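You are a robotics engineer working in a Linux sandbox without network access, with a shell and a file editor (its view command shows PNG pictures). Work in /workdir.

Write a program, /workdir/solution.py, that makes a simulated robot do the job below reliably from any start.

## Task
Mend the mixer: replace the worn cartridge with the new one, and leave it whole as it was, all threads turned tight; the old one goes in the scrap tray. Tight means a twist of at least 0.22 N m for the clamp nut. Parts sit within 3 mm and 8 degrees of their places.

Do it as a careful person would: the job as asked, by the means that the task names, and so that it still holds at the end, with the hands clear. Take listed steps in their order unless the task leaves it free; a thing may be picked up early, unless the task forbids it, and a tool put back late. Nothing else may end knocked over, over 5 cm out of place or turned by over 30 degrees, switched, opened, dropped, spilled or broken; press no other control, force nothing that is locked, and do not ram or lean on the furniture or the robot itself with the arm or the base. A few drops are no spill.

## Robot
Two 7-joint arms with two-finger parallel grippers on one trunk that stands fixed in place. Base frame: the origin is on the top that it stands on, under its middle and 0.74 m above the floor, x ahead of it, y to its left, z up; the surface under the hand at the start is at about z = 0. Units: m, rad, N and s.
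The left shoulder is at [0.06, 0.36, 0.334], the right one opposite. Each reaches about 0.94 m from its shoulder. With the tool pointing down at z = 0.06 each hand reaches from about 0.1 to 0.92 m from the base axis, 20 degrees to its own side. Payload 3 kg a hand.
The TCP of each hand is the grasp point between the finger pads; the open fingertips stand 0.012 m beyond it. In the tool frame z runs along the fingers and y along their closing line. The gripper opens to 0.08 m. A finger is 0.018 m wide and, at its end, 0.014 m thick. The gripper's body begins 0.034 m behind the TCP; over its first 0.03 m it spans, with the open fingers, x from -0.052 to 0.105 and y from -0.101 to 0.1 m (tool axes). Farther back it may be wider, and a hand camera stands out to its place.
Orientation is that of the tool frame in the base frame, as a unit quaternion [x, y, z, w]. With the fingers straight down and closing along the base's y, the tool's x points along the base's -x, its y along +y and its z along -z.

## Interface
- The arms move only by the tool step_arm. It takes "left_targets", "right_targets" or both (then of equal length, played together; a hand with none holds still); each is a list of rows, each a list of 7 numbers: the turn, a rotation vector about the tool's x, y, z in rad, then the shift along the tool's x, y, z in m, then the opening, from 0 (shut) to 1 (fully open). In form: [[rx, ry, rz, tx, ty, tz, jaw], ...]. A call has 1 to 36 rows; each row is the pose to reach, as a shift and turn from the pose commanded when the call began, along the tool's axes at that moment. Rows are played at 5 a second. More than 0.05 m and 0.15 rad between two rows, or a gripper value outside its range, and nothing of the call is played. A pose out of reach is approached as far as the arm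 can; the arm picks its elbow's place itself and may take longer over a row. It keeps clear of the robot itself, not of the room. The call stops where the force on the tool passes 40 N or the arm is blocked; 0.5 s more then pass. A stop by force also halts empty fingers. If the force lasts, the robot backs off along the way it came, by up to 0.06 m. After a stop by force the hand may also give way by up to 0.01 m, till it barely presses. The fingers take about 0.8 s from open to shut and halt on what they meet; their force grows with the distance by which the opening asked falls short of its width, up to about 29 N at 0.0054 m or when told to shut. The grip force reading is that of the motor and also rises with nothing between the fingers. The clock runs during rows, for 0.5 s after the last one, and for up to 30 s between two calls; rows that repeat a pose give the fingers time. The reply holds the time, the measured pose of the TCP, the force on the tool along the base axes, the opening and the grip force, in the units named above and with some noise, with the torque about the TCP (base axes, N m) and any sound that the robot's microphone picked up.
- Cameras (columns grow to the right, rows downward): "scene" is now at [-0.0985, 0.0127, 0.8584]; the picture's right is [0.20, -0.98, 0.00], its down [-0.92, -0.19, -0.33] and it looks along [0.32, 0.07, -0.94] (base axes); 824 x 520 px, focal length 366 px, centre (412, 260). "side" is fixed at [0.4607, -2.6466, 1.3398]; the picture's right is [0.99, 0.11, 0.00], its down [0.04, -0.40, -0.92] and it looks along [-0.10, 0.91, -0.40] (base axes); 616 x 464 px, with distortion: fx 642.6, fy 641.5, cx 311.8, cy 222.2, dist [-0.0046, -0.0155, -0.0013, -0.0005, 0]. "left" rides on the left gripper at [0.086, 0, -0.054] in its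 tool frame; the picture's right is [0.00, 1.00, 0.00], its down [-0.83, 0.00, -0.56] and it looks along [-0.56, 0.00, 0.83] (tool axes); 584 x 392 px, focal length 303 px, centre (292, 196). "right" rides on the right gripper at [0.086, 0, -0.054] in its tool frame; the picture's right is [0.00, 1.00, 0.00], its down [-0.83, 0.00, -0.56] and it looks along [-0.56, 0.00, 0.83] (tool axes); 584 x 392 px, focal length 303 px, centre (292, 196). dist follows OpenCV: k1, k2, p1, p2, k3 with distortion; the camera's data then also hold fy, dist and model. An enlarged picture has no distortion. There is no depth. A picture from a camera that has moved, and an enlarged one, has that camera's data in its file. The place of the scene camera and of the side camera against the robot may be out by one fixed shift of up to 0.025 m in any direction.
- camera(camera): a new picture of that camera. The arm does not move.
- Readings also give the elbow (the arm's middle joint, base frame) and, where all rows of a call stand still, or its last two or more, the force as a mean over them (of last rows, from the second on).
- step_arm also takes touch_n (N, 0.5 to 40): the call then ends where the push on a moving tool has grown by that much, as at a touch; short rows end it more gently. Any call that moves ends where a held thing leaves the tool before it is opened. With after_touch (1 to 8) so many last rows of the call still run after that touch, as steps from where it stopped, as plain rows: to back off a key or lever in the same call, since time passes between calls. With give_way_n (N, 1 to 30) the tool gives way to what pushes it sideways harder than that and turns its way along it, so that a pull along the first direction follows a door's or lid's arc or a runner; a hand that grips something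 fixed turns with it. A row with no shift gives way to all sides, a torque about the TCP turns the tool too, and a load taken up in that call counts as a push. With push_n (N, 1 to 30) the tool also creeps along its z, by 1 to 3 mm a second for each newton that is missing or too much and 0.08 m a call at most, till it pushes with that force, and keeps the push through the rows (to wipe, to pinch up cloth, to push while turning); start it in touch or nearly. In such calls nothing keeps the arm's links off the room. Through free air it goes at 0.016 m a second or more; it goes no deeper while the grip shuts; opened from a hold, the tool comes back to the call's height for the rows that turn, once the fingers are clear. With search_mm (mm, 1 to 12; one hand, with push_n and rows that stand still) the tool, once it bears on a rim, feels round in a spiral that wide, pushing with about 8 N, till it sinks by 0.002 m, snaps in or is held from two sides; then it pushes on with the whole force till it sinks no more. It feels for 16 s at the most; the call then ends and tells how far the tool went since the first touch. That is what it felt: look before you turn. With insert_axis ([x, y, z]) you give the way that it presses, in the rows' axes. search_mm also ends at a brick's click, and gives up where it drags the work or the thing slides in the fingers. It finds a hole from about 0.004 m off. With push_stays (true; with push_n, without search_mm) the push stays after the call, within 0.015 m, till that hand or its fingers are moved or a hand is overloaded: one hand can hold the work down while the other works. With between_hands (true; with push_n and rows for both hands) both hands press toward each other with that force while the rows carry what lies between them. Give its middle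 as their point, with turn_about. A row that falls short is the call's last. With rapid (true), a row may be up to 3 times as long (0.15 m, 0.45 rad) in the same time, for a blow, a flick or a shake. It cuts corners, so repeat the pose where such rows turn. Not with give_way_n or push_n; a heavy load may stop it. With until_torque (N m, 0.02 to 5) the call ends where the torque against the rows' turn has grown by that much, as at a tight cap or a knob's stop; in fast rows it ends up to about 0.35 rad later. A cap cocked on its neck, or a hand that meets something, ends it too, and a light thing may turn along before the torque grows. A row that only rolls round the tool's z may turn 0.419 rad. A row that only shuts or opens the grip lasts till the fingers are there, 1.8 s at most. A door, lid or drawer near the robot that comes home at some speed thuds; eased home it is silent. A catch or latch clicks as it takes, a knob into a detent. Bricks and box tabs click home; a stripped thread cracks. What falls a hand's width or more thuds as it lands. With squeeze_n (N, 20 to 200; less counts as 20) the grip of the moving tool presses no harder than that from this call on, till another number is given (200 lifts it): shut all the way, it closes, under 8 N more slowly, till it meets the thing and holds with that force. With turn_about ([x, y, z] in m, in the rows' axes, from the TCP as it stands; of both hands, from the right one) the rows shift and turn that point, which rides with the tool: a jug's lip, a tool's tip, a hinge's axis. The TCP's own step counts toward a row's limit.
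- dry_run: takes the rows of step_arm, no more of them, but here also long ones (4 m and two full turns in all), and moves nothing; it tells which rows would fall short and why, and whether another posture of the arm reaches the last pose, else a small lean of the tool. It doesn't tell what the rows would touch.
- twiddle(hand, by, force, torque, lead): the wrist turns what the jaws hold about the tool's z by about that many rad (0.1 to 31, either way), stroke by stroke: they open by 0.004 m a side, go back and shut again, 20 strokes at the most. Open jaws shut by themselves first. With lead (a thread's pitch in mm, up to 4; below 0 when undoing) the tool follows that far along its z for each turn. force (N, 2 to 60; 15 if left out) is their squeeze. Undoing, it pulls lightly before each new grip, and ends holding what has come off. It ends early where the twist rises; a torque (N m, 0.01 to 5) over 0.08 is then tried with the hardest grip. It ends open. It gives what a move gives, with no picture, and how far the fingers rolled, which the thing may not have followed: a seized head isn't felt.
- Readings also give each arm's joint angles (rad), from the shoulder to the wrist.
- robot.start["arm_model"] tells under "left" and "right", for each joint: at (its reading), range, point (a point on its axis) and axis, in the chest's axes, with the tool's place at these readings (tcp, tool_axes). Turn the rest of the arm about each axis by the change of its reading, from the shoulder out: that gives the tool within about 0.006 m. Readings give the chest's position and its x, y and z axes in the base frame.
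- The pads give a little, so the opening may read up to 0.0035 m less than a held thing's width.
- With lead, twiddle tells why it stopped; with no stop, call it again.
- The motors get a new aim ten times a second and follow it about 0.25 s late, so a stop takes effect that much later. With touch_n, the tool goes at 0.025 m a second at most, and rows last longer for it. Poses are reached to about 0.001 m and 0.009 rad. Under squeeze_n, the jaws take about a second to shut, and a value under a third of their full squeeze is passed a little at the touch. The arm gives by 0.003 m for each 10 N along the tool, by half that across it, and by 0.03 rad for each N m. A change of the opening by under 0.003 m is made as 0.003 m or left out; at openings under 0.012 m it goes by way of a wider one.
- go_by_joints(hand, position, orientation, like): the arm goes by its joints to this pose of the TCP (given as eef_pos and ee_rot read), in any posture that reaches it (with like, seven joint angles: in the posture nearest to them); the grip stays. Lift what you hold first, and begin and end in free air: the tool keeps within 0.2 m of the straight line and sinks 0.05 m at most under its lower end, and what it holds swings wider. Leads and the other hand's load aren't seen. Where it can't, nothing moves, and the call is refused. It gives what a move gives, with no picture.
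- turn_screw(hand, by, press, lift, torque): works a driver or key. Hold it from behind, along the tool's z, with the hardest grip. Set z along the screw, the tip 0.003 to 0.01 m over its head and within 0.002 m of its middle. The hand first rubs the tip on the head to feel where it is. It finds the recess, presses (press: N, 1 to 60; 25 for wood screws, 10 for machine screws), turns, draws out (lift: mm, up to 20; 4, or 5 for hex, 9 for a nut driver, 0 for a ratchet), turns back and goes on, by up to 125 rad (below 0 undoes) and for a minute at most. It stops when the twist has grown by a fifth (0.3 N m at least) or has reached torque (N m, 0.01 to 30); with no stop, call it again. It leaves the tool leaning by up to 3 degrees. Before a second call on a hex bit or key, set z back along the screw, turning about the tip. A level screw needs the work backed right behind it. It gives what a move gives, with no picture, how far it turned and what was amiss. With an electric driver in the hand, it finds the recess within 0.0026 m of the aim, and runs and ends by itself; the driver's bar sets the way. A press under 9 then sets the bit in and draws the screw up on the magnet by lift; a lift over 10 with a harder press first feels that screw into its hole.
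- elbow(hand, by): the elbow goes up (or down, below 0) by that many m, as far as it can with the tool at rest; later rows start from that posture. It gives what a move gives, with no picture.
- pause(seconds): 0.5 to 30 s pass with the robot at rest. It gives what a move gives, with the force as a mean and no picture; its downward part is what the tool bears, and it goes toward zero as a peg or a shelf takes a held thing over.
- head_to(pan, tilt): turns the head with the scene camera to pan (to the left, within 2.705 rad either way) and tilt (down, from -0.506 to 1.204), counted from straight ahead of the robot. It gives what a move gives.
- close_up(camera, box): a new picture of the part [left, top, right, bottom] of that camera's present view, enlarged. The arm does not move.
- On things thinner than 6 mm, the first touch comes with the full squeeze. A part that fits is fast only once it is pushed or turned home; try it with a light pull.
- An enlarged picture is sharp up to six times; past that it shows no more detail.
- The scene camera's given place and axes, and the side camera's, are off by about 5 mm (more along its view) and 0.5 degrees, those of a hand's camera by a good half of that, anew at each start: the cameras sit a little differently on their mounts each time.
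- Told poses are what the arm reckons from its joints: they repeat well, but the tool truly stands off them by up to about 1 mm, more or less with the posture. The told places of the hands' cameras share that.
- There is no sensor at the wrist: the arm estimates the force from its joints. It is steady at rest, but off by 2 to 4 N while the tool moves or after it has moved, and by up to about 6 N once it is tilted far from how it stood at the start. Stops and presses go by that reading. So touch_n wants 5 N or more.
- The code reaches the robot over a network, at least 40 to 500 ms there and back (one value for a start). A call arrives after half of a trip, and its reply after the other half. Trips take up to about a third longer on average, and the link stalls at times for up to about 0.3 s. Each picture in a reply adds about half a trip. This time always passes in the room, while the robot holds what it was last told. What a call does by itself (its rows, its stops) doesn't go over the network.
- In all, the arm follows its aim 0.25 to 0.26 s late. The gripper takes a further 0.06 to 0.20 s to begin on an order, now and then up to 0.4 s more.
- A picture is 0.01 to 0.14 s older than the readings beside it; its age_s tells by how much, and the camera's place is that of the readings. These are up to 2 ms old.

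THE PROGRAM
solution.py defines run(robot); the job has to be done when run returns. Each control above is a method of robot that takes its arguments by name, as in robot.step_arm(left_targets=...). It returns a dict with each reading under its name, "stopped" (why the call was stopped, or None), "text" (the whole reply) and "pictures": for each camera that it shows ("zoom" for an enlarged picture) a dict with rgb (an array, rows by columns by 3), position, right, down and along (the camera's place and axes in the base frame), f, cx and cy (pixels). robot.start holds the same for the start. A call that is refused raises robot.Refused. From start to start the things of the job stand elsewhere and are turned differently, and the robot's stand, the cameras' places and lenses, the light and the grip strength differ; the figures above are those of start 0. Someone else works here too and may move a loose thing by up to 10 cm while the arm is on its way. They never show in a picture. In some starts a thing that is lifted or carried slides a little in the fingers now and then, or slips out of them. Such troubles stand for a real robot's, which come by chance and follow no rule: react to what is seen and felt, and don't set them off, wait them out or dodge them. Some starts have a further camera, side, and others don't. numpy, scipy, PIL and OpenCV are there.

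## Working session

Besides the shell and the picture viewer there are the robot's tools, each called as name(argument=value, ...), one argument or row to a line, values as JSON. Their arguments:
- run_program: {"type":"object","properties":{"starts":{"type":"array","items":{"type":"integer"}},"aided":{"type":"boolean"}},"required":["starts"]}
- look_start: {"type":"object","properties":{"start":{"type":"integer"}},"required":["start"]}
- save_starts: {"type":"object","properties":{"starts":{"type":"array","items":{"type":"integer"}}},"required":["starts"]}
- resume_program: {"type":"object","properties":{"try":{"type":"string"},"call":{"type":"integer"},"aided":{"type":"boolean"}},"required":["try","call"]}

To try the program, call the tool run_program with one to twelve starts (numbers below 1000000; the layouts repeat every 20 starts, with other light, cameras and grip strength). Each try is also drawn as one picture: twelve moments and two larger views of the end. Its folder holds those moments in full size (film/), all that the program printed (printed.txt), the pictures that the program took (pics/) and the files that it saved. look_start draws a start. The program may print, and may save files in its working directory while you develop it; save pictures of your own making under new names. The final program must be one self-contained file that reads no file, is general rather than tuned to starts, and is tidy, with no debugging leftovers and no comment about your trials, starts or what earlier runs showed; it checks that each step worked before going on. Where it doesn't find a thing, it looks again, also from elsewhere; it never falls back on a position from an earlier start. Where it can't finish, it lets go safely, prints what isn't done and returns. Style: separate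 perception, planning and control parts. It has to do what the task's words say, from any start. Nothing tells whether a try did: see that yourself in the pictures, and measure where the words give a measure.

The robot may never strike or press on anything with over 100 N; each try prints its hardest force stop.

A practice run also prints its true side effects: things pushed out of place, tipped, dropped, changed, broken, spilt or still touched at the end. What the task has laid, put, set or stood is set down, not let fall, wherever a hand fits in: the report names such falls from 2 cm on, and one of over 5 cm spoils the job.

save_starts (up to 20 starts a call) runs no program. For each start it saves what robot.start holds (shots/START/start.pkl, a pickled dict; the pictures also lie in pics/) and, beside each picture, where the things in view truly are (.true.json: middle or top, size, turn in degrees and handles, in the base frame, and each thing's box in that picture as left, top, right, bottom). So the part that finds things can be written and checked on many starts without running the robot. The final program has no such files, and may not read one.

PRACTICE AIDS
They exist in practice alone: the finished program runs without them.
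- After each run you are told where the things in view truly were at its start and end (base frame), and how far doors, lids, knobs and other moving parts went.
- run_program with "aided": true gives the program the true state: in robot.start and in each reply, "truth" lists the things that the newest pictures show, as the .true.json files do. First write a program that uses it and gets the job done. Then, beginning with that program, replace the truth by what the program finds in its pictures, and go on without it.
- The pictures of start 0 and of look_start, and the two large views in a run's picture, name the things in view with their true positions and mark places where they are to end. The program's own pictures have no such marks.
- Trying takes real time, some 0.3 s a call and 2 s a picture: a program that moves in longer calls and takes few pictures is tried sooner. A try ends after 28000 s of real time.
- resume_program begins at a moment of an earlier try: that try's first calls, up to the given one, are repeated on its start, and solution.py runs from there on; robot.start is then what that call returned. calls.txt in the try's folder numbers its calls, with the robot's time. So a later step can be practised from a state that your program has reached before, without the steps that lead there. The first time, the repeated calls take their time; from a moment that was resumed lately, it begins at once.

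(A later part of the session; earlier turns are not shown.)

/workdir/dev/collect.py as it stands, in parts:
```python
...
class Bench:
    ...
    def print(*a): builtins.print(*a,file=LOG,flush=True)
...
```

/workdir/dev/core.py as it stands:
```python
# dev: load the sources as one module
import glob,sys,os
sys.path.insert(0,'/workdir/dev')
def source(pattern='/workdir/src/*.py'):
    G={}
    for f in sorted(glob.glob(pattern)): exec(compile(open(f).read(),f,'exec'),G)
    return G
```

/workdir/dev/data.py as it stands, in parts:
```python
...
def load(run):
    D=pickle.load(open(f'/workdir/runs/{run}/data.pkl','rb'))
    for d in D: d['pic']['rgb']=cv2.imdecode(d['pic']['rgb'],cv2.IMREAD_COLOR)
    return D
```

```bash
cd /workdir; W=170 ./lg 021_start0 | head -230
```

```text
## 021_start0
 8 18.1 = go right [261.1 5.6 210. ] twist,pitch,roll [16. -0. 0.]
 11 22.3 = go right [285.2 2.7 210. ] twist,pitch,roll [-77. -0. 0.]
 15 29.6 = go right [285.2 2.7 210. ] twist,pitch,roll [103. -0. 0.]
 16 29.6 = calibrate [-0.7 -3.2 2.3] [ 4.9 -2.2 0.5] mixer [281.8 0. 0. ] -179.8 at[281.8 0. 88. ] tilt 0 ERR[-0.2 0. 0. ] (true tilt 0)
 16 29.6 > survey
 20 38.0 = find_tray m0.43(0.43,0.80,1.00) [ 169.9 -142.3 0. ] true [0.168, -0.143, 0.004]
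 21 38.0 = find_anywhere new m0.54 [149. 136. 0.] t0 | m0.08 [295. 1. 90.] t32 TRUE [0.147, 0.134, 0.036] 0
 21 38.0 > set_aside lever
 24 48.9 = go right [281.8 0. 139. ] twist,pitch,roll [48. -0. 0.]
 30 59.0 . step_arm heard: pop [281.5 -0. 152.7] [0.0, -0.8, -1.5] 
 32 60.3 = find_in_hand m0.44(0.44,1.00,0.90)
 32 60.3 = check_hold lever [-2.5 -0.1 17.5] lean 0.1 o 0.0473 at[283.8 -0. 152.7] tilt 0 ERR[ 2. -0. -1.3] dh -0.1 (true tilt 0)
 32 60.3 > put_on_bench
 34 63.8 = go right [277.5 159.5 17.6] twist,pitch,roll [52. -0. 0.]
 35 63.8 = is_bare True
 36 63.8 = find_in_hand m0.44(0.44,1.00,0.90)
 36 63.8 = check_hold lever [-2.3 -0.3 18.2] lean 0.2 o 0.0473 at[280.4 160.6 79.6] tilt 1 ERR[ 1.7 0.5 -1.4] dh 0.1 (true tilt 1)
 41 73.8 = find_again lever m0.50(0.50,1.00,1.00) at[277.4 160.2 -0.2] tilt 0 ERR[-0.3 -0.4 -0.2] dh -1.0 (true tilt 0)
 41 73.8 > set_aside sleeve
 43 77.0 = go right [281.8 0. 106. ] twist,pitch,roll [28. -0. 0.]
 49 86.8 . step_arm heard: pop [280.5 -0.5 119.9] [-1.3, 1.6, -0.7] 
 51 88.8 = find_in_hand m0.53(0.53,1.00,0.65)
 51 88.8 = check_hold sleeve [-0.7 0.1 17.6] lean -0.3 o 0.055 at[281.5 0.3 153.7] tilt 0 ERR[-0.5 0.3 -0.3] (true tilt 0)
 51 88.8 > put_on_bench
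 53 92.5 = go right [ 359.6 -140.4 17.6] twist,pitch,roll [6. 0. 0.]
 54 92.5 = is_bare True
 55 92.5 = find_in_hand m0.47(0.47,1.00,0.65)
 55 92.5 = check_hold sleeve [-0.9 0.5 17.8] lean -0.2 o 0.055 at[ 360.1 -139.6 79.7] tilt 0 ERR[-0.9 0.4 0.7] (true tilt 1)
 57 99.1 . step_arm {'touch_n': 7.0} TOUCH [ 359.8 -140.3 17.8] [-0.1, 0.9, 2.1] 
 60 102.4 = find_again sleeve m0.56(0.56,0.99,1.00) at[ 360.1 -140.1 0.6] tilt 0 ERR[-0.9 -0.1 0.6] (true tilt 0)
 60 102.4 > set_aside nut
 62 105.7 = go right [281.8 0. 106.5] twist,pitch,roll [28. -0. 0.]
 67 185.0 . twiddle fingers rolled: -17.122 [281.7 -0.2 112.4] [1.9, 2.5, 0.5] [-0.346, 0.372, 1.248, 2.604, -0.737, 0.543, -3.548]
 68 202.5 . twiddle it has come off its thread and is still held fingers rolled: -3.142 [281.5 0. 117.1] [-0.6, 2.8, -2.6] [-0.431, 0.454, 1.328, 2.592, -0.84, 0.613, -3.
 69 204.0 . step_arm {'touch_n': 7.0} TOUCH [281.9 0.3 112.9] [-0.7, 2.1, -0.4] 
 70 205.2 > unwind
 72 213.8 . go_by_joints [282.2 -0.1 329.9] [0.9, 1.4, 1.3] [0.99, -0.372, 0.028, 2.468, 0.009, 1.049, -0.01]
 72 213.8 > pick_up nut
 74 217.1 = go right [281.8 0. 110.5] twist,pitch,roll [-22. -0. 0.]
 75 217.1 = find_again nut m0.58(0.58,1.00,0.82) at[281.4 0.3 96.2] tilt 0 ERR[-0.6 0.3 0.2] (true tilt 0)
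 83 228.9 = find_in_hand m0.46(0.46,0.95,0.86)
 83 228.9 = check_hold nut [-1.1 0.1 15. ] lean -0.4 o 0.0488 at[281. 0.5 153. ] tilt 0 ERR[-0. 0.5 0. ] (true tilt 0)
 83 228.9 > put_on_bench
 85 232.4 = go right [379.4 139.3 15. ] twist,pitch,roll [12. 0. 0.]
 86 232.4 = is_bare True
 87 232.4 = find_in_hand m0.51(0.51,1.00,0.86)
 87 232.4 = check_hold nut [-1.1 0.2 14.8] lean -0.4 o 0.0488 at[380.8 141.5 80.2] tilt 0 ERR[-0.2 0.5 -0.8] (true tilt 0)
 89 239.3 . step_arm {'touch_n': 7.0} TOUCH [380. 139.7 14.4] [-0.5, 2.1, -0.2] 
 92 242.6 = find_again nut m0.52(0.52,0.91,1.00) at[379.1 139.3 0. ] tilt 0 ERR[-0.9 0.3 0. ] (true tilt 0)
 92 242.6 > set_aside ring
 94 245.8 = go right [281.8 0. 114.5] twist,pitch,roll [ 8. -0. -0.]
 102 257.7 = find_in_hand m0.38(0.38,1.00,1.00) NOT SEEN
 102 257.7 = check_hold ring [ 0.2 0. 14.9] lean -0.3 o 0.037 at[281.9 -0.7 154.3] tilt 0 ERR[-0.1 0.3 0.3] (true tilt 0)
 102 257.7 > put_on_bench
 104 261.4 = go right [400.3 -39.9 14.9] twist,pitch,roll [28. 0. 0.]
 105 261.4 = is_bare True
 106 261.4 = find_in_hand m0.45(0.45,1.00,0.99)
 106 261.4 = check_hold ring [-0. 0.3 15.9] lean -0.0 o 0.037 at[400.5 -38.8 79. ] tilt 0 ERR[ 0.5 0.2 -1. ] (true tilt 0)
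 108 267.7 . step_arm {'touch_n': 7.0} TOUCH [400.4 -40.3 14.8] [1.2, 2.8, -0.2] 
 111 271.0 = find_again ring m0.45(0.45,1.00,1.00) at[399.4 -40.5 0.3] tilt 0 ERR[-0.6 0.5 0.3] (true tilt 0)
 111 271.0 > scrap
 111 271.0 > survey
 115 278.2 = find_tray m0.44(0.44,0.81,1.00) [ 169.9 -142. 0. ] true [0.168, -0.143, 0.004]
 118 286.3 = go right [281.8 0. 117. ] twist,pitch,roll [28. -0. 0.]
 126 297.2 = find_in_hand m0.33(0.37,0.67,0.80) NOT SEEN
 126 297.2 = check_hold old [-0.1 0.1 48.3] lean -0.1 o 0.023 at[281.5 -0.4 115.8] tilt 0 ERR[ 0. -0.4 -0.2] (true tilt 0)
 126 297.2 > put_on_bench
 128 300.5 = go right [400. 60. 48.3] twist,pitch,roll [51. 0. 0.]
 129 300.5 = is_bare True
 130 300.5 = find_in_hand m0.40(0.47,0.63,0.83) NOT SEEN
 130 300.5 = check_hold old [-0.1 0.1 48.3] lean -0.1 o 0.023 at[400.8 60.1 80. ] tilt 0 ERR[ 0.5 -0.2 0. ] (true tilt 0)
 132 307.6 . step_arm {'touch_n': 7.0} TOUCH [400.2 60.7 48.4] [-0.7, 2.5, 1.2] 
 135 310.9 = find_again old m0.63(0.63,0.82,1.00) at[400.3 61.1 -0.1] tilt 0 ERR[-0. -0.1 -0.1] (true tilt 0)
 135 310.9 > survey
 139 319.1 = find_tray m0.43(0.43,0.81,1.00) [ 169.9 -142.1 0. ] true [0.168, -0.143, 0.004]
 139 319.1 > pick_up old
 142 327.6 = go left [399.9 61.1 48.9] twist,pitch,roll [12. -0. 0.]
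 144 330.2 = go left [281.8 0. 210. ] twist,pitch,roll [13. -0. 0.]
 147 334.3 = go left [281.8 0. 210. ] twist,pitch,roll [-77. -0. 0.]
 148 334.3 = calibrate [2.4 3.2 3. ] [ 6.2 2.8 -10.7] mixer [281.8 0. 0. ] -179.8 at[281.8 0. 88. ] tilt 0 ERR[-79.2 140. 88. ] (true tilt 0)
 150 339.7 = go left [399.9 61.1 48.9] twist,pitch,roll [12. -0. 0.]
 151 339.7 = find_again old m0.59(0.59,0.82,1.00) at[399.8 60.6 0.2] tilt 1 ERR[-0.5 -0.6 0.2] (true tilt 0)
 158 349.2 = find_in_hand m0.42(0.45,0.71,0.87)
 158 349.2 = check_hold old [-0.3 -0. 49.5] lean -0.4 o 0.023 at[399.8 60.4 79. ] tilt 1 ERR[ 0.5 -0.9 -1. ] (true tilt 0)
 158 349.2 > put_in_tray
 160 353.5 = go left [ 169.7 -142.1 53.6] twist,pitch,roll [3. 0. 0.]
 161 353.5 = find_tray m0.62(0.62,0.94,0.85) [ 167.6 -143.3 -0. ] true None
 162 353.5 = find_in_hand m0.43(0.52,0.61,0.82)
 162 353.5 = check_hold old [-0.4 -0.1 49.5] lean -0.8 o 0.0227 at[ 170.4 -143.8 85.7] tilt 1 ERR[-0.9 -1.4 0.7] (true tilt 1)
 164 360.7 . step_arm {'touch_n': 7.0} TOUCH [ 169.7 -142.5 53.6] [-1.0, 0.4, -0.3] 
 167 364.0 = find_again old m0.51(0.55,0.70,1.00) at[ 169. -142. 4.3] tilt 0 ERR[-1.3 -0.6 0.3] (true tilt 0)
 167 364.0 > fit new
 167 364.0 > pick_up new
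 167 364.0 > inspect new [148.2 137.5 35.3]
 173 383.0 = go right [148.2 137.5 130.2] twist,pitch,roll [12. -0. 0.]
 174 383.0 = examine new 1 m0.67 at[146.7 135.4 0.1] tilt 1 ERR[ 0.2 -0. 0.1] dh -178.9 (true tilt 0)
 174 383.0 = turn_to_tab lead 8.1 at[146.7 135.4 0.1] tilt 1 ERR[ 0.2 -0. 0.1] dh 1.1 (true tilt 0)
 176 388.0 = go right [145.9 136.5 130.3] twist,pitch,roll [-77. -0. 0.]
 177 388.0 = examine new 2 m0.33 at[145.7 134.8 -0.1] tilt 1 ERR[-0.8 -0.6 -0.1] dh -179.2 (true tilt 0)
 177 388.0 = turn_to_tab lead 21.6 at[145.7 134.8 -0.1] tilt 1 ERR[-0.8 -0.6 -0.1] dh 0.8 (true tilt 0)
 180 397.9 = go right [145.4 136.2 130.2] twist,pitch,roll [103. -0. 0.]
 181 397.9 = examine new 3 m0.43 at[146.9 134.7 0.2] tilt 1 ERR[ 0.4 -0.7 0.2] dh 88.8 (true tilt 0)
 181 397.9 = turn_to_tab lead 10.5 at[146.9 134.7 0.2] tilt 1 ERR[ 0.4 -0.7 0.2] dh -1.2 (true tilt 0)
 181 397.9 = inspect at[146.9 134.7 0.2] tilt 1 ERR[ 0.4 -0.7 0.2] dh -1.2 (true tilt 0)
 184 407.1 = go right [146.1 134.9 49.2] twist,pitch,roll [-29. 1. -1.]
 185 407.1 = find_again new m0.58(0.58,0.90,1.00) at[146.5 134.7 0. ] tilt 0 ERR[-0. -0.7 0. ] dh -0.1 (true tilt 0)
 192 416.9 = find_in_hand m0.55(0.55,0.84,0.84)
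 192 416.9 = check_hold new [-1.8 0.3 48.8] lean -1.7 o 0.0232 at[144.3 136.1 79.6] tilt 1 ERR[-1.2 1.7 -0.4] dh 0.8 (true tilt 0)
 192 416.9 > insert new
 194 421.9 = go right [281.5 -0.3 163.8] twist,pitch,roll [59. 2. -0.]
 195 421.9 = find_in_hand m0.49(0.49,0.87,0.85)
 195 421.9 = check_hold new [-0.9 0.3 48.5] lean -1.8 o 0.0232 at[281.2 0.4 115.5] tilt 0 ERR[0.7 0.4 0.5] dh 0.4 (true tilt 1)
 199 426.1 . step_arm {'touch_n': 7.0} TOUCH [283.3 -0.6 144.8] [0.5, 2.4, -0.2] 
 200 426.1 = find_in_hand m0.42(0.42,0.84,0.79)
 200 426.1 = check_hold new [-1.9 0.4 49.1] lean -2.2 o 0.0232 at[283.5 0. 95.7] tilt 1 ERR[ 1. 0. -0.3] dh 0.5 (true tilt 1)
 201 445.5 . step_arm {'push_n': 9.0, 'search_mm': 4} [282.7 0.2 116.2] [-1.7, 0.7, 5.3] 
 202 446.6 . step_arm {'touch_n': 7.0} TOUCH [282.3 -0.1 116.2] [-0.7, 1.5, 0.9] 
 205 449.9 = measure_on_mixer new m0.61 at[281.2 0.1 68.6] tilt 1 ERR[-0.3 0.1 0.6] dh 0.1 (true tilt 0)
 205 449.9 > fit ring
 205 449.9 > pick_up ring
 207 453.6 = go right [399.4 -40.5 14.8] twist,pitch,roll [26. 0. 0.]
 208 453.6 = find_again ring m0.44(0.44,1.00,1.00) at[399.1 -40.6 0.5] tilt 0 ERR[-0.9 0.4 0.5] (true tilt 0)
 215 463.6 = find_in_hand m0.46(0.46,1.00,1.00)
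 215 463.6 = check_hold ring [-1.6 0.1 15.7] lean 0.2 o 0.0367 at[400.5 -40.5 79.6] tilt 0 ERR[ 0.5 0.5 -0.4] (true tilt 0)
 215 463.6 > insert ring
 217 466.4 = go right [280.5 -1. 169.2] twist,pitch,roll [28. -0. 0.]
 218 466.4 = find_in_hand m0.41(0.41,1.00,1.00)
 218 466.4 = check_hold ring [-1.8 0.2 15.8] lean 0.2 o 0.0362 at[281.1 0.5 152.6] tilt 0 ERR[ 0.1 0.5 -0.4] (true tilt 0)
 222 473.5 . step_arm {'touch_n': 7.0} TOUCH [280.9 -0.6 114.9] [0.5, 0.6, 1.0] 
 225 476.8 = measure_on_mixer ring m0.45 at[280.7 0. 101.2] tilt 1 ERR[-1.3 0. 1.2] (true tilt 0)
 225 476.8 > fit nut
 225 476.8 > pick_up nut
 227 480.3 = go right [379.1 139.3 14.5] twist,pitch,roll [15. 0. 0.]
 228 480.3 = find_again nut m0.52(0.52,0.91,1.00) at[379. 139.1 0. ] tilt 0 ERR[-1. 0.1 0. ] (true tilt 0)
 234 489.2 . step_arm stopped in row 5 (right hand): the held thing left the tool; the commanded pose is now the measured one [378.3 139. 62.1] [-1.9, 1.0, -1.1] 
 234 489.2 !! pick_up a part slipped out of the right hand
 234 489.2 > recover
 237 494.2 > fit nut
 237 494.2 > pick_up nut
 237 494.2 > hunt nut [378.2 138.6 62.3]
 239 496.4 = go right [378.2 138.6 240. ] twist,pitch,roll [12. -0. 0.]
 240 496.4 = find_anywhere nut m0.79 [382. 140. 0.] t0 | m0.19 [540. 102. 24.] t90 | m0.07 [382. 677. 24.] t90 TRUE [0.382, 0.14, 0.011] 0
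 240 496.4 > inspect nut [381.6 139.7 11.1]
 242 500.7 = go right [381.6 139.7 106. ] twist,pitch,roll [12. -0. 0.]
 243 500.7 = examine nut 1 m0.59 at[381.9 140. 0.1] tilt 0 ERR[-0.1 -0. 0.1] (true tilt 0)
 243 500.7 = inspect at[381.9 140. 0.1] tilt 0 ERR[-0.1 -0. 0.1] (true tilt 0)
 245 503.0 = go right [381.9 140. 14.6] twist,pitch,roll [20. 0. -0.]
 246 503.0 = find_again nut m0.53(0.53,0.92,1.00) at[382. 140.1 0.2] tilt 0 ERR[-0. 0.1 0.2] (true tilt 0)
 253 513.1 = find_in_hand m0.49(0.49,1.00,0.86)
 253 513.1 = check_hold nut [ 0.3 0.2 14.9] lean 0.7 o 0.0483 at[381.6 140.6 79.7] tilt 1 ERR[-0.4 -0.4 -0.3] (true tilt 0)
 253 513.1 > insert nut
 255 516.3 = go right [282.1 -0.1 168.4] twist,pitch,roll [18. -1. 0.]
 256 516.3 = find_in_hand m0.49(0.49,1.00,0.88)
 256 516.3 = check_hold nut [-0.2 0.2 15. ] lean 1.4 o 0.0483 at[282.2 -0. 153.3] tilt 1 ERR[ 0.2 -0. -0.7] (true tilt 1)
 260 523.0 . step_arm {'touch_n': 7.0} TOUCH [281.7 -0.4 110.9] [0.6, 2.5, 0.2] 
 264 591.3 . twiddle fingers rolled: 17.104 [281. -0.4 105.6] [-0.3, 3.1, -1.0] [0.773, 0.112, 0.234, 2.655, -0.073, 0.382, 1.773]
 265 615.5 . twiddle the twist at the wrist rose to the torque asked for fingers rolled: 1.117 [281.8 -0.5 105.6] [-0.7, 1.5, -1.6] [0.595, 0.117, 0.4, 2.658, -0.127, 0.3
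 266 616.7 > unwind
 268 620.8 . go_by_joints [281.2 -1. 329.6] [0.2, 2.3, 1.2] [0.993, -0.377, 0.026, 2.473, 0.007, 1.047, -0.009]
 270 623.0 = go right [281.8 0. 106.5] twist,pitch,roll [-2. -0. 0.]
 271 623.0 = measure_on_mixer nut m0.55 at[281.5 -0.1 91.7] tilt 0 ERR[-0.5 -0.1 -0.3] (true tilt 0)
 271 623.0 > fit sleeve
 271 623.0 > pick_up sleeve
 273 626.4 = go right [ 360.1 -140.1 18.6] twist,pitch,roll [-1. 0. 0.]
 274 626.4 = find_again sleeve m0.57(0.57,0.95,1.00) at[ 360. -140.1 1. ] tilt 0 ERR[-1. -0.1 1. ] (true tilt 0)
 281 636.4 = find_in_hand m0.49(0.49,1.00,0.70)
 281 636.4 = check_hold sleeve [-0.2 0.4 19. ] lean -0.0 o 0.055 at[ 360.2 -139.6 79.9] tilt 0 ERR[-0.8 -0.6 -0.1] (true tilt 0)
 281 636.4 > insert sleeve
 283 639.8 = go right [281.9 -0.4 172.5] twist,pitch,roll [28. 0. 0.]
 284 639.8 = find_in_hand m0.53(0.53,1.00,0.69)
 284 639.8 = check_hold sleeve [-0.9 0.4 19. ] lean -0.7 o 0.055 at[281.2 -0.3 153.1] tilt 1 ERR[-0.8 -0.3 0.1] (true tilt 0)
 288 647.8 . step_arm {'touch_n': 7.0} TOUCH [281.3 -0.4 108. ] [-0.7, 2.7, 0.9] 
 289 649.3 . step_arm {'push_n': 15} [281.7 -0.2 107.7] [-1.6, 0.3, 15.1] 
 290 650.9 . step_arm {'push_n': 22} heard: snap [281.3 -0.6 106.8] [-5.0, -3.8, 19.7] 
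 293 654.4 = measure_on_mixer sleeve m0.59 at[280.6 -0.7 89. ] tilt 1 ERR[-1.4 -0.7 1. ] (true tilt 0)
 293 654.4 > fit lever
 293 654.4 > pick_up lever
 295 658.0 = go right [277.4 160.2 15.8] twist,pitch,roll [63. 0. 0.]
 296 658.0 = find_again lever m0.49(0.49,1.00,1.00) at[277.5 160.1 -0.3] tilt 0 ERR[-0.2 -0.5 -0.3] dh -0.6 (true tilt 0)
 303 668.1 = find_in_hand m0.40(0.40,1.00,0.88)
 303 668.1 = check_hold lever [-0.9 -0. 16.1] lean -0.1 o 0.048 at[277.5 160.6 79.1] tilt 0 ERR[-0.1 -0. -0.9] dh -0.6 (true tilt 0)
 303 668.1 > insert lever
 305 671.3 = go right [281. 0. 169.6] twist,pitch,roll [58. 0. 0.]
 306 671.3 = find_in_hand m0.44(0.44,1.00,0.88)
 306 671.3 = check_hold lever [-3.2 -0.4 17.3] lean -0.3 o 0.048 at[285.2 -1.1 152.7] tilt 0 ERR[ 2.4 -0.6 -1.3] dh -0.7 (true tilt 0)
 310 675.4 . step_arm {'touch_n': 7.0} TOUCH [279. 1.1 155.2] [-1.2, 1.0, -0.3] 
 311 675.4 = find_in_hand m0.44(0.44,1.00,0.88)
 311 675.4 = check_hold lever [-3.1 -0.5 17. ] lean -0.4 o 0.048 at[282. 0.7 138.1] tilt 0 ERR[ 2.2 -0.3 -1.9] dh -0.1 (true tilt 0)
 312 680.3 . step_arm {'push_n': 9.0, 'search_mm': 4} stopped in row 5 (right hand): it sank and bears again, or is held from two sides; the commanded pose is now t [281.
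 313 681.4 . step_arm {'touch_n': 7.0} TOUCH [281.8 -0.4 140. ] [-1.3, 2.0, 0.7] 
 314 683.0 . step_arm {'push_n': 15} [282. -0.4 139.8] [-4.8, -3.7, 15.9] 
 315 684.6 . step_arm {'push_n': 22} [282. -0.4 139.7] [-6.1, -5.8, 21.5] 
 316 686.1 . step_arm {'push_n': 30} heard: snap [281.9 -0.3 138.8] [-8.5, -6.8, 27.4] 
 319 690.3 = measure_on_mixer lever m0.64 at[281.6 0.2 123.9] tilt 0 ERR[-0.2 0.2 -0.1] dh 0.4 (true tilt 0)
 319 690.3 > finish
 319 690.3 > survey
 323 697.4 = find_tray m0.43(0.43,0.79,1.00) [ 169.8 -142.1 0. ] true [0.168, -0.143, 0.004]
```

```bash
cd /workdir; python3 - <<'P'
import pickle,json,numpy as np
d=pickle.load(open('shots/0/start.pkl','rb'))
np.set_printoptions(suppress=True,precision=3,linewidth=200)
print(json.dumps(d['arm_model'],default=lambda x:np.round(x,3).tolist())[:2500])
P
cat dev/worlds.py; cat dev/t_plan.py
```

```text
{"left": {"at": [0.26372, -0.18431, 0.11013, 2.04622, 0.01466, 1.27863, 0.36024], "range": [[-2.86234, 2.86234], [-1.72788, 1.72788], [-2.86234, 2.86234], [0.10472, 3.03687], [-2.86234, 2.86234], [-0.57596, 3.12414], [-3.64774, 2.07694]], "point": [[0.06, 0.36, 0.0], [0.06, 0.36, 0.0], [0.0041, 0.3751, 0.3107], [0.0796, 0.3453, 0.3257], [0.4445, 0.2036, 0.294], [0.4445, 0.2036, 0.294], [0.5268, 0.1726, 0.187]], "axis": [[0.0, 0.0, -1.0], [0.2606, 0.9654, 0.0], [0.1769, -0.0478, -0.9831], [0.3634, 0.9314, 0.0201], [-0.8942, 0.3427, 0.2881], [0.3595, 0.9331, 0.0061], [-0.002, -0.0057, 1.0]], "slides": [false, false, false, false, false, false, false], "tcp": [0.527, 0.1731, 0.087], "tool_axes": [[-1.0, 0.0075, -0.002], [0.0075, 1.0, 0.0057], [0.002, 0.0057, -1.0]]}, "right": {"at": [0.10385, -0.26058, 0.09529, 2.23612, 0.02705, 1.16536, 0.18518], "range": [[-2.86234, 2.86234], [-1.72788, 1.72788], [-2.86234, 2.86234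], [0.10472, 3.03687], [-2.86234, 2.86234], [-0.57596, 3.12414], [-3.64774, 2.07694]], "point": [[0.06, -0.36, 0.0], [0.06, -0.36, 0.0], [-0.021, -0.3684, 0.3054], [0.0571, -0.3524, 0.3265], [0.4355, -0.2791, 0.2507], [0.4355, -0.2791, 0.2507], [0.5219, -0.2629, 0.1437]], "axis": [[0.0, 0.0, 1.0], [-0.1037, 0.9946, 0.0], [-0.2562, -0.0267, 0.9662], [-0.1948, 0.9805, -0.0245], [0.903, 0.1695, -0.3947], [-0.1843, 0.9829, 0.0004], [-0.0004, 0.0003, -1.0]], "slides": [false, false, false, false, false, false, false], "tcp": [0.5219, -0.2629, 0.0437], "tool_axes": [[-1.0, -0.0002, 0.0004], [-0.0002, 1.0, 0.0003], [-0.0004, 0.0003, -1.0]]}}
from core import source
import numpy as np, json, glob, time, itertools
G=source('/workdir/src/[1234]*.py'); globals().update(G)
np.set_printoptions(suppress=True,precision=3,linewidth=170)
def world_of(s):
    T={t['name']:t for t in json.load(open(glob.glob(f'/workdir/shots/{s}/pics/*scene.true.json')[0]))['things']}
    t=T['scrap tray']; L=T['mixer leaflet']; h=np.radians(L['yaw']+90); n=T['new cartridge']
    W=World(mixer=Pose.level([*T['cover sleeve']['centre'][:2],0],np.pi),tray=Pose.level([*t.get('top',t.get('centre'))[:2],0],np.radians(t['yaw'])),
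      leaflet=Pose.level(np.array([*L['centre'][:2],0])-.0965*unit(h),h),fitted=['old',*STACK])
    W.loose['new']=Pose.level([*n['centre'][:2],0],np.radians(n['yaw']-90))
    X,Y=np.meshgrid(MAP_X,MAP_Y,indexing='ij'); W.bare=np.minimum(.6-X,.55-abs(Y))
    return W
from worlds import *
print(len(hand_cloud(.08)),len(corridor(.08)))
for s in range(20):
    W=world_of(s); t0=time.time(); out=[]; now=rest_move('right').tool
    for n in STACK[::-1]:
        m=next(plan_removals(W,'right',n,now)); held=m.tool.inverse()@W.seat(n); W.fitted.remove(n)
        p=next(plan_puts(W,'right',n,held,bench_spots(W,n,['right']),m.tool)); W.loose[n]=p.tool@held; now=p.tool
        out.append(f"{n[0]} {(W.loose[n].origin-W.mixer.origin)[:2].round(2)}")
    tk=tray_takers(W); t1=time.time(); W.fitted.remove('old')
    for n in ('new',*STACK):
        g=next(plan_grasps(W,n,['right'],True)); held=g.tool.inverse()@W.loose[n]
        out.append(f"{g.side[0]}{len(plan_fittings(W,g.side,n,held))}/{np.degrees(held.heading):.0f}/{crowding(W.obstacles(n),g.tool.outer(corridor(g.opening))):.2f}")
        del W.loose[n]; W.fitted.append(n)
    print(s,*out,[x[0] for x in tk],f'{t1-t0:.1f} {time.time()-t1:.1f}s')
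```

```bash
cd /workdir; W=200 ./lg 021_start1 | awk '$1>=196 || /^   \(/' | grep -v -E "is_bare|^   \(" | head -150
```

```text
 196 422.4 = find_in_hand m0.19(0.19,0.82,0.87) NOT SEEN
 196 422.4 = check_hold old [-0.2 0. 49.2] lean 0.2 o 0.023 at[ 103.9 -131.5 83.3] tilt 0 ERR[ 0.8 -0. 0.3] (true tilt 0)
 198 429.8 . step_arm {'touch_n': 7.0} TOUCH [ 103.2 -131.6 53.6] [1.4, 0.7, 1.1] 
 201 433.0 = find_again old m0.51(0.56,0.71,1.00) at[ 105.3 -130.4 4.4] tilt 0 ERR[2.2 1.1 0.4] (true tilt 0)
 201 433.0 > fit new
 201 433.0 > pick_up new
 201 433.0 > inspect new [174.5 -30.8 35.2]
 203 435.5 = go left [174.5 -30.8 130.2] twist,pitch,roll [ 6. -0. 0.]
 204 435.5 = examine new 1 m0.68 at[177.5 -27.1 0.7] tilt 0 ERR[3. 1.5 0.7] dh -0.2 (true tilt 0)
 204 435.5 = turn_to_tab lead 5.8 at[177.5 -27.1 0.7] tilt 0 ERR[3. 1.5 0.7] dh -0.2 (true tilt 0)
 206 440.6 = go left [176.9 -28.7 130.9] twist,pitch,roll [-84. -0. -0.]
 207 440.6 = examine new 2 m0.31 at[176.3 -28.7 0.5] tilt 0 ERR[ 1.7 -0.1 0.5] dh 0.1 (true tilt 0)
 207 440.6 = turn_to_tab lead 9.2 at[176.3 -28.7 0.5] tilt 0 ERR[ 1.7 -0.1 0.5] dh 0.1 (true tilt 0)
 210 450.2 = go left [175.6 -30.3 130.8] twist,pitch,roll [96. -0. -0.]
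 211 450.2 = examine new 3 m0.24 at[175.6 -25.5 2.3] tilt 1 ERR[1. 3.1 2.3] dh 0.4 (true tilt 0)
 211 450.2 = inspect None
 211 450.2 > hunt new [174.5 -30.8 35.2]
 213 457.0 = go left [174.5 -30.8 240. ] twist,pitch,roll [29. -0. 0.]
 214 457.0 = find_anywhere new m0.56 [177. -26. 0.] t0 | m0.04 [195. 110. 82.] t32 TRUE [0.174, -0.03, 0.036] 0
 214 457.0 > inspect new [176.3 -27.9 35.3]
 216 460.7 = go left [176.3 -27.9 130.2] twist,pitch,roll [28. -0. 0.]
 217 460.7 = examine new 1 m0.64 at[177.4 -26.8 0.5] tilt 0 ERR[2.9 1.8 0.5] dh 0.4 (true tilt 0)
 217 460.7 = turn_to_tab lead 8.7 at[177.4 -26.8 0.5] tilt 0 ERR[2.9 1.8 0.5] dh 0.4 (true tilt 0)
 219 465.9 = go left [176.6 -28.2 130.7] twist,pitch,roll [-62. -0. 0.]
 220 465.9 = examine new 2 m0.31 at[176.7 -28.4 0.5] tilt 0 ERR[2.1 0.2 0.5] dh -0.1 (true tilt 0)
 220 465.9 = turn_to_tab lead 5.9 at[176.7 -28.4 0.5] tilt 0 ERR[2.1 0.2 0.5] dh -0.1 (true tilt 0)
 226 484.4 = go right [176. -30.1 130.8] twist,pitch,roll [26. -0. 0.]
 227 484.4 = examine new 3 m0.34 at[176.1 -28.2 0.4] tilt 1 ERR[1.5 0.4 0.4] dh 0.1 (true tilt 0)
 227 484.4 = inspect None
 227 484.4 > survey
 231 495.0 = find_tray m0.52(0.52,0.92,1.00) [ 103.3 -131.5 -0. ] true [0.101, -0.131, 0.004]
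 232 495.0 = find_anywhere new m0.56 [175. -29. 0.] t1 | m0.15 [196. 98. 77.] t30 TRUE [0.174, -0.03, 0.036] 0
 232 495.0 = find_anywhere new m0.48 [177. -29. 0.] t1 | m0.13 [189. 100. 77.] t13 TRUE [0.174, -0.03, 0.036] 0
 235 507.7 = go right [342.8 100.3 240. ] twist,pitch,roll [36. -0. -0.]
 236 507.7 = find_anywhere new m0.00 [183. 100. 68.] t0 TRUE [0.174, -0.03, 0.036] 0
 238 512.2 = go right [262.8 238.9 240. ] twist,pitch,roll [-41. -0. 0.]
 239 512.2 = find_anywhere new m0.11 [180. 104. 89.] t16 TRUE [0.174, -0.03, 0.036] 0
 241 515.9 = go right [141. 146.5 300. ] twist,pitch,roll [-32. -0. 0.]
 242 515.9 = find_anywhere new m0.13 [180. 104. 93.] t15 TRUE [0.174, -0.03, 0.036] 0
 244 520.5 = go right [122.8 100.3 300. ] twist,pitch,roll [-98. -0. 0.]
 245 520.5 = find_anywhere new m0.59 [176. -29. 0.] t1 | m0.13 [179. 94. 100.] t15 TRUE [0.174, -0.03, 0.036] 0
 247 524.5 = go right [121.2 -45.9 280. ] twist,pitch,roll [-79. -0. 0.]
 248 524.5 = find_anywhere new m0.55 [177. -29. 0.] t0 | m0.07 [174. 107. 76.] t31 TRUE [0.174, -0.03, 0.036] 0
 250 529.9 = go right [262.8 -38.2 240. ] twist,pitch,roll [-32. -0. 0.]
 251 529.9 = find_anywhere new m0.48 [176. -28. -0.] t0 | m0.11 [194. 89. 87.] t34 TRUE [0.174, -0.03, 0.036] 0
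 251 529.9 !! hunt the new cartridge is nowhere to be seen
 251 529.9 > recover
 253 534.7 > fit new
 253 534.7 > pick_up new
 253 534.7 > hunt new [174.5 -30.8 35.2]
 255 536.8 = go right [174.5 -30.8 240. ] twist,pitch,roll [-19. -0. 0.]
 256 536.8 = find_anywhere new m0.55 [176. -29. 0.] t0 | m0.05 [178. 93. 73.] t16 TRUE [0.174, -0.03, 0.036] 0
 256 536.8 > inspect new [175.3 -30. 35.3]
 258 540.4 = go right [175.3 -30. 130.2] twist,pitch,roll [-19. -0. 0.]
 259 540.4 = examine new 1 m0.62 at[175.9 -28.3 0.3] tilt 0 ERR[1.3 0.3 0.3] dh -0.5 (true tilt 0)
 259 540.4 = turn_to_tab lead 5.2 at[175.9 -28.3 0.3] tilt 0 ERR[1.3 0.3 0.3] dh -0.5 (true tilt 0)
 261 545.6 = go right [175.2 -30. 130.5] twist,pitch,roll [71. -0. 0.]
 262 545.6 = examine new 2 m0.37 at[176.2 -28.4 0.2] tilt 1 ERR[1.6 0.2 0.2] dh 0.0 (true tilt 0)
 262 545.6 = turn_to_tab lead 23.2 at[176.2 -28.4 0.2] tilt 1 ERR[1.6 0.2 0.2] dh 0.0 (true tilt 0)
 265 555.6 = go right [175.1 -30. 130.5] twist,pitch,roll [-109. -0. 0.]
 266 555.6 = examine new 3 m0.39 at[175.6 -28.4 -0. ] tilt 0 ERR[ 1. 0.2 -0. ] dh 0.3 (true tilt 0)
 266 555.6 = inspect None
 266 555.6 > survey
 270 568.1 = find_tray m0.51(0.51,0.91,1.00) [ 103.5 -131.5 -0. ] true [0.101, -0.131, 0.004]
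 271 568.1 = find_anywhere new m0.56 [175. -29. 0.] t1 | m0.15 [196. 98. 77.] t30 TRUE [0.174, -0.03, 0.036] 0
 271 568.1 = find_anywhere new m0.48 [177. -29. 0.] t1 | m0.22 [650. 231. 21.] t90 | m0.13 [190. 100. 73.] t13 TRUE [0.174, -0.03, 0.036] 0
 274 581.2 = go right [342.8 100.3 240. ] twist,pitch,roll [36. -0. -0.]
 275 581.2 = find_anywhere new m0.00 [183. 100. 68.] t0 TRUE [0.174, -0.03, 0.036] 0
 277 586.0 = go right [262.8 238.9 240. ] twist,pitch,roll [-41. -0. 0.]
 278 586.0 = find_anywhere new m0.16 [179. 103. 93.] t17 TRUE [0.174, -0.03, 0.036] 0
 280 589.6 = go right [141. 146.5 300. ] twist,pitch,roll [-32. -0. 0.]
 281 589.6 = find_anywhere new m0.13 [181. 103. 97.] t15 TRUE [0.174, -0.03, 0.036] 0
 283 594.2 = go right [122.8 100.3 300. ] twist,pitch,roll [-98. -0. 0.]
 284 594.2 = find_anywhere new m0.60 [176. -29. 0.] t1 | m0.12 [182. 92. 100.] t14 TRUE [0.174, -0.03, 0.036] 0
 286 598.3 = go right [121.2 -45.9 280. ] twist,pitch,roll [-79. -0. 0.]
 287 598.3 = find_anywhere new m0.54 [177. -29. 0.] t0 | m0.05 [182. 110. 76.] t29 TRUE [0.174, -0.03, 0.036] 0
 289 603.5 = go right [262.8 -38.2 240. ] twist,pitch,roll [-32. -0. 0.]
 290 603.5 = find_anywhere new m0.51 [175. -28. -0.] t1 | m0.13 [196. 91. 87.] t34 TRUE [0.174, -0.03, 0.036] 0
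 290 603.5 !! hunt the new cartridge is nowhere to be seen
 290 603.5 > recover
 292 608.2 > fit new
 292 608.2 > pick_up new
 292 608.2 > hunt new [174.5 -30.8 35.2]
 294 610.3 = go right [174.5 -30.8 240. ] twist,pitch,roll [-19. -0. 0.]
 295 610.3 = find_anywhere new m0.55 [176. -28. 0.] t0 | m0.05 [182. 91. 77.] t16 TRUE [0.174, -0.03, 0.036] 0
 295 610.3 > inspect new [175.1 -29.8 35.3]
 297 614.2 = go right [175.1 -29.8 130.2] twist,pitch,roll [-19. -0. 0.]
 298 614.2 = examine new 1 m0.64 at[175.8 -28.2 0.2] tilt 0 ERR[1.3 0.4 0.2] dh -0.5 (true tilt 0)
 298 614.2 = turn_to_tab lead 7.7 at[175.8 -28.2 0.2] tilt 0 ERR[1.3 0.4 0.2] dh -0.5 (true tilt 0)
 300 619.4 = go right [175.2 -29.9 130.5] twist,pitch,roll [71. -0. 0.]
 301 619.4 = examine new 2 m0.37 at[175.8 -28.2 0.2] tilt 1 ERR[1.2 0.4 0.2] dh -0.2 (true tilt 0)
 301 619.4 = turn_to_tab lead 23.7 at[175.8 -28.2 0.2] tilt 1 ERR[1.2 0.4 0.2] dh -0.2 (true tilt 0)
 304 629.8 = go right [194.8 -29.8 170.5] twist,pitch,roll [-112. -0. 0.]
 305 629.8 = examine new 3 m0.59 at[175.7 -28.3 -0.4] tilt 0 ERR[ 1.2 0.3 -0.4] dh -0.1 (true tilt 0)
 305 629.8 = turn_to_tab lead 35.3 at[175.7 -28.3 -0.4] tilt 0 ERR[ 1.2 0.3 -0.4] dh -0.1 (true tilt 0)
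 305 629.8 = inspect at[175.7 -28.3 -0.4] tilt 0 ERR[ 1.2 0.3 -0.4] dh -0.1 (true tilt 0)
 307 636.7 = go right [175.8 -28.3 48.6] twist,pitch,roll [3. 0. 0.]
 308 636.7 = find_again new m0.60(0.60,0.94,1.00) at[175.8 -28. -0.1] tilt 0 ERR[ 1.2 0.6 -0.1] dh 0.3 (true tilt 0)
 315 647.0 = find_in_hand m0.54(0.54,0.82,0.86)
 315 647.0 = check_hold new [-0.9 -0.5 48.8] lean -1.1 o 0.023 at[176.1 -26.5 79.5] tilt 1 ERR[ 1.5 2.1 -0.5] dh 0.3 (true tilt 0)
 315 647.0 > insert new
 317 651.1 = go right [182.8 100.6 163.8] twist,pitch,roll [75. 1. 0.]
 318 651.1 = find_in_hand m0.56(0.56,0.92,0.86)
 318 651.1 = check_hold new [-0.9 -0. 48.3] lean -1.1 o 0.023 at[183. 100.8 115.5] tilt 0 ERR[ 1.5 -0.2 0.5] dh -0.1 (true tilt 1)
 322 658.7 . step_arm {'touch_n': 7.0} TOUCH [182.8 100.6 116.2] [0.2, -0.3, 0.8] 
 325 662.0 = measure_on_mixer new m0.62 at[182.7 100.7 68.1] tilt 0 ERR[1.2 0.7 0.1] dh 0.2 (true tilt 0)
 325 662.0 > fit ring
 325 662.0 > pick_up ring
 328 670.3 = go right [ 499.2 -200.8 14.7] twist,pitch,roll [ 1. -0. -0.]
 329 670.3 = find_again ring m0.53(0.53,1.00,1.00) at[ 499.2 -200.5 0.5] tilt 0 ERR[0.2 0.5 0.5] (true tilt 0)
 336 680.6 = find_in_hand m0.48(0.48,1.00,1.00)
 336 680.6 = check_hold ring [-0.3 -0. 15.2] lean 0.8 o 0.0364 at[ 499.8 -201.1 79.6] tilt 0 ERR[ 0.8 -0.1 -0.4] (true tilt 0)
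 336 680.6 > insert ring
 338 684.0 . step_arm stopped in row 13 (right hand): the held thing left the tool; the commanded pose is now the measured one heard: thud [448.7 -96.1 313.1] [0.2, 1.9, 0.7] 
 338 684.0 !! go a part slipped out of the right hand
 338 684.0 > recover
 340 686.9 > fit ring
 340 686.9 > pick_up ring
 340 686.9 > hunt ring [448.6 -96. 313.1]
 342 689.0 = go right [ 434.5 -110.1 280. ] twist,pitch,roll [-11. -0. 0.]
 343 689.0 = find_anywhere ring m0.49 [ 444. -126. 0.] t0 | m0.13 [491. -35. 18.] t90 | m0.13 [528. 86. 19.] t90 TRUE [0.444, -0.126, 0.005] 0
 343 689.0 > inspect ring [ 444.1 -126.1 5.1]
 345 695.0 = go right [ 444.1 -146.1 140. ] twist,pitch,roll [-61. -0. 0.]
 346 695.0 = examine ring 1 m0.53 at[ 444.9 -126.7 0.1] tilt 0 ERR[ 0.9 -0.7 0.1] (true tilt 0)
 346 695.0 = inspect at[ 444.9 -126.7 0.1] tilt 0 ERR[ 0.9 -0.7 0.1] (true tilt 0)
 348 697.6 = go right [ 444.8 -126.6 14.6] twist,pitch,roll [-65. 0. -0.]
 349 697.6 = find_again ring m0.44(0.44,1.00,1.00) at[ 444.9 -126.4 0.2] tilt 0 ERR[ 0.9 -0.4 0.2] (true tilt 0)
 356 707.4 = find_in_hand m0.37(0.37,1.00,0.99) NOT SEEN
 356 707.4 = check_hold ring [-0.2 0. 14.4] lean 0.0 o 0.0364 at[ 444.4 -126.6 79.9] tilt 0 ERR[ 0.4 -0.6 -0.1] (true tilt 0)
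 356 707.4 > insert ring
 356 707.4 !! go no hand gets there
 356 707.4 > recover
 359 716.5 = find_in_hand m0.42(0.42,0.96,1.00)
 359 716.5 = check_hold ring [-1.5 -0.1 15.4] lean -0.4 o 0.0364 at[ 444.4 -125.3 159.5] tilt 1 ERR[ 0.4 0.7 -0.5] (true tilt 0)
 359 716.5 > put_on_bench
 361 721.5 . step_arm stopped in row 19 (right hand): the force on the tool passed its limit at 111 N (the readings are from after t [226.8 -35.6 205.1] [0.0, 0.3, -0.5] 
 361 721.5 !! go the right hand was stopped: stopped in row 19 (right hand): the force on the tool passed its limit at 111 N (the readings are from after the stop); the commanded pose is now the measu
 364 733.2 . step_arm {'touch_n': 7.0} TOUCH [226.8 -35.9 16.7] [-1.1, 0.4, 0.2] 
 367 738.6 > fit ring
 367 738.6 > pick_up ring
 367 738.6 > inspect ring [228. -33.3 6.6]
 369 740.7 = go right [228. -33.3 100. ] twist,pitch,roll [-5. -0. 0.]
 370 740.7 = examine ring 1 m0.50 at[227.6 -35. 0.2] tilt 0 ERR[ 0.6 -0. 0.2] (true tilt 0)
 370 740.7 = inspect at[227.6 -35. 0.2] tilt 0 ERR[ 0.6 -0. 0.2] (true tilt 0)
 372 743.4 = go right [227.5 -35. 14.7] twist,pitch,roll [16. -0. -0.]
 373 743.4 = find_again ring m0.52(0.52,1.00,1.00) at[227.6 -35.1 0.3] tilt 0 ERR[ 0.6 -0.1 0.3] (true tilt 0)
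 380 753.2 = find_in_hand m0.40(0.40,1.00,1.00)
 380 753.2 = check_hold ring [-0.8 -0.2 16. ] lean -0.7 o 0.0364 at[227.5 -34.6 78.8] tilt 1 ERR[ 1.5 1.4 -1.2] (true tilt 0)
 380 753.2 > insert ring
 382 756.3 = go right [182.3 99.8 169.5] twist,pitch,roll [15. 1. 0.]
```

```bash
cd /workdir; W=170 ./lg 021_start16 "calibrate|!!|NOT SEEN|search|check_hold lever|check_hold new|measure|examine|find_any|twiddle"
```

```text
## 021_start16
 16 30.4 = calibrate [0.3 0.6 3.1] [7. 0.4 0.4] mixer [282.2 0.3 0. ] 179.7 at[282.2 0.3 88. ] tilt 0 ERR[0.2 0.3 0. ] (true tilt 0)
 21 38.9 = find_anywhere new m0.60 [ 73. -74. -0.] t0 | m0.08 [295. -1. 90.] t31 TRUE [0.075, -0.075, 0.036] 0
 32 61.7 = check_hold lever [-0.4 0.4 17.1] lean -0.5 o 0.0474 at[282.7 0.9 152.9] tilt 1 ERR[ 0.9 -0.1 -0.1] dh -0.1 (true tilt 0)
 36 65.7 = check_hold lever [ 0.4 0.5 16.7] lean -0.1 o 0.0474 at[420.1 -0. 79.2] tilt 1 ERR[0.1 0.8 0.2] dh 0.6 (true tilt 1)
 67 181.6 . twiddle fingers rolled: -16.755 [282. 0.1 110.1] [1.2, 0.3, -0.4] [-0.382, 0.452, 1.274, 2.59, -0.874, 0.597, -3.421]
 68 199.6 . twiddle it has come off its thread and is still held fingers rolled: -3.142 [282.1 -0.8 116.5] [1.6, 0.6, -2.1] [-0.422, 0.443, 1.321, 2.594, -0.848, 0.611, -
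 126 298.2 = find_in_hand m0.40(0.47,0.63,0.85) NOT SEEN
 147 333.1 = calibrate [0.6 3.7 2.3] [-1.7 -4.8 4.2] mixer [282.2 0.3 0. ] 179.7 at[282.2 0.3 88. ] tilt 0 ERR[ 2.2 -159.7 88. ] (true tilt 0)
 151 339.2 = examine new 1 m0.61 at[ 70.6 -73.8 -0.1] tilt 1 ERR[-3.1 1.8 -0.1] dh 89.7 (true tilt 0)
 154 342.9 = examine new 2 m0.49 at[ 71.9 -72. 1.6] tilt 1 ERR[-1.7 3.7 1.6] dh -0.1 (true tilt 0)
 168 373.2 = check_hold new [-31.4 0.3 42.1] lean -39.2 o 0.0231 at[124.3 -67.3 59.6] tilt 0 ERR[-0.4 0.3 -1.4] dh -0.3 (true tilt 0)
 172 377.7 = check_hold new [-31.5 0.1 41.7] lean -39.3 o 0.0231 at[249. 213.7 61.9] tilt 0 ERR[ 0.3 0.5 -1.1] dh -0.9 (true tilt 0)
 188 405.8 = check_hold new [-1.2 -0.2 48.8] lean -1.1 o 0.0231 at[199.3 201. 79.9] tilt 1 ERR[-1.4 -0.2 -0.1] dh 0.2 (true tilt 0)
 192 414.3 = check_hold new [-0.4 0.3 49. ] lean -1.0 o 0.0231 at[281.3 1.1 115.5] tilt 0 ERR[0.8 0.1 0.5] dh -0.7 (true tilt 1)
 199 424.9 = measure_on_mixer new m0.61 at[282.1 0.6 68.3] tilt 0 ERR[0.6 0.6 0.3] dh -0.1 (true tilt 0)
 220 455.0 = measure_on_mixer ring m0.54 at[281.6 0. 101.7] tilt 1 ERR[-0.4 -1. 1.7] (true tilt 0)
 241 549.3 . twiddle fingers rolled: 17.279 [282.1 0.2 106. ] [1.9, -0.2, -0.1] [0.717, 0.113, 0.284, 2.655, -0.086, 0.377, 1.806]
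 242 574.1 . twiddle the twist at the wrist rose to the torque asked for fingers rolled: 1.117 [282.4 0.3 105.8] [2.1, 1.7, -0.6] [0.529, 0.122, 0.459, 2.656, -0.148, 0.3
 248 582.0 = measure_on_mixer nut m0.59 at[281.7 -0.8 93.1] tilt 0 ERR[-0.3 -0.8 1.1] (true tilt 0)
 267 612.4 . step_arm {'push_n': 9.0, 'search_mm': 4} stopped in row 5 (right hand): it sank and bears again, or is held from two sides; the commanded pose is now t [282.
 272 618.6 = measure_on_mixer sleeve m0.63 at[281.6 -0.8 89.6] tilt 1 ERR[-0.4 -0.8 1.6] (true tilt 0)
 282 632.4 = check_hold lever [-1.3 -0.1 15.8] lean -0.4 o 0.0471 at[419.8 0.2 79.9] tilt 0 ERR[ 1.6 0.5 -1.1] dh 0.6 (true tilt 0)
 285 635.8 = check_hold lever [-1.3 -0.1 15.6] lean -0.7 o 0.0471 at[282.7 0.4 153.5] tilt 0 ERR[ 1.9 0.4 -0.5] dh -0.3 (true tilt 0)
 295 650.5 = measure_on_mixer lever m0.63 at[281.6 0.4 123.7] tilt 0 ERR[-0.2 0.9 0.7] dh 0.5 (true tilt 0)
```

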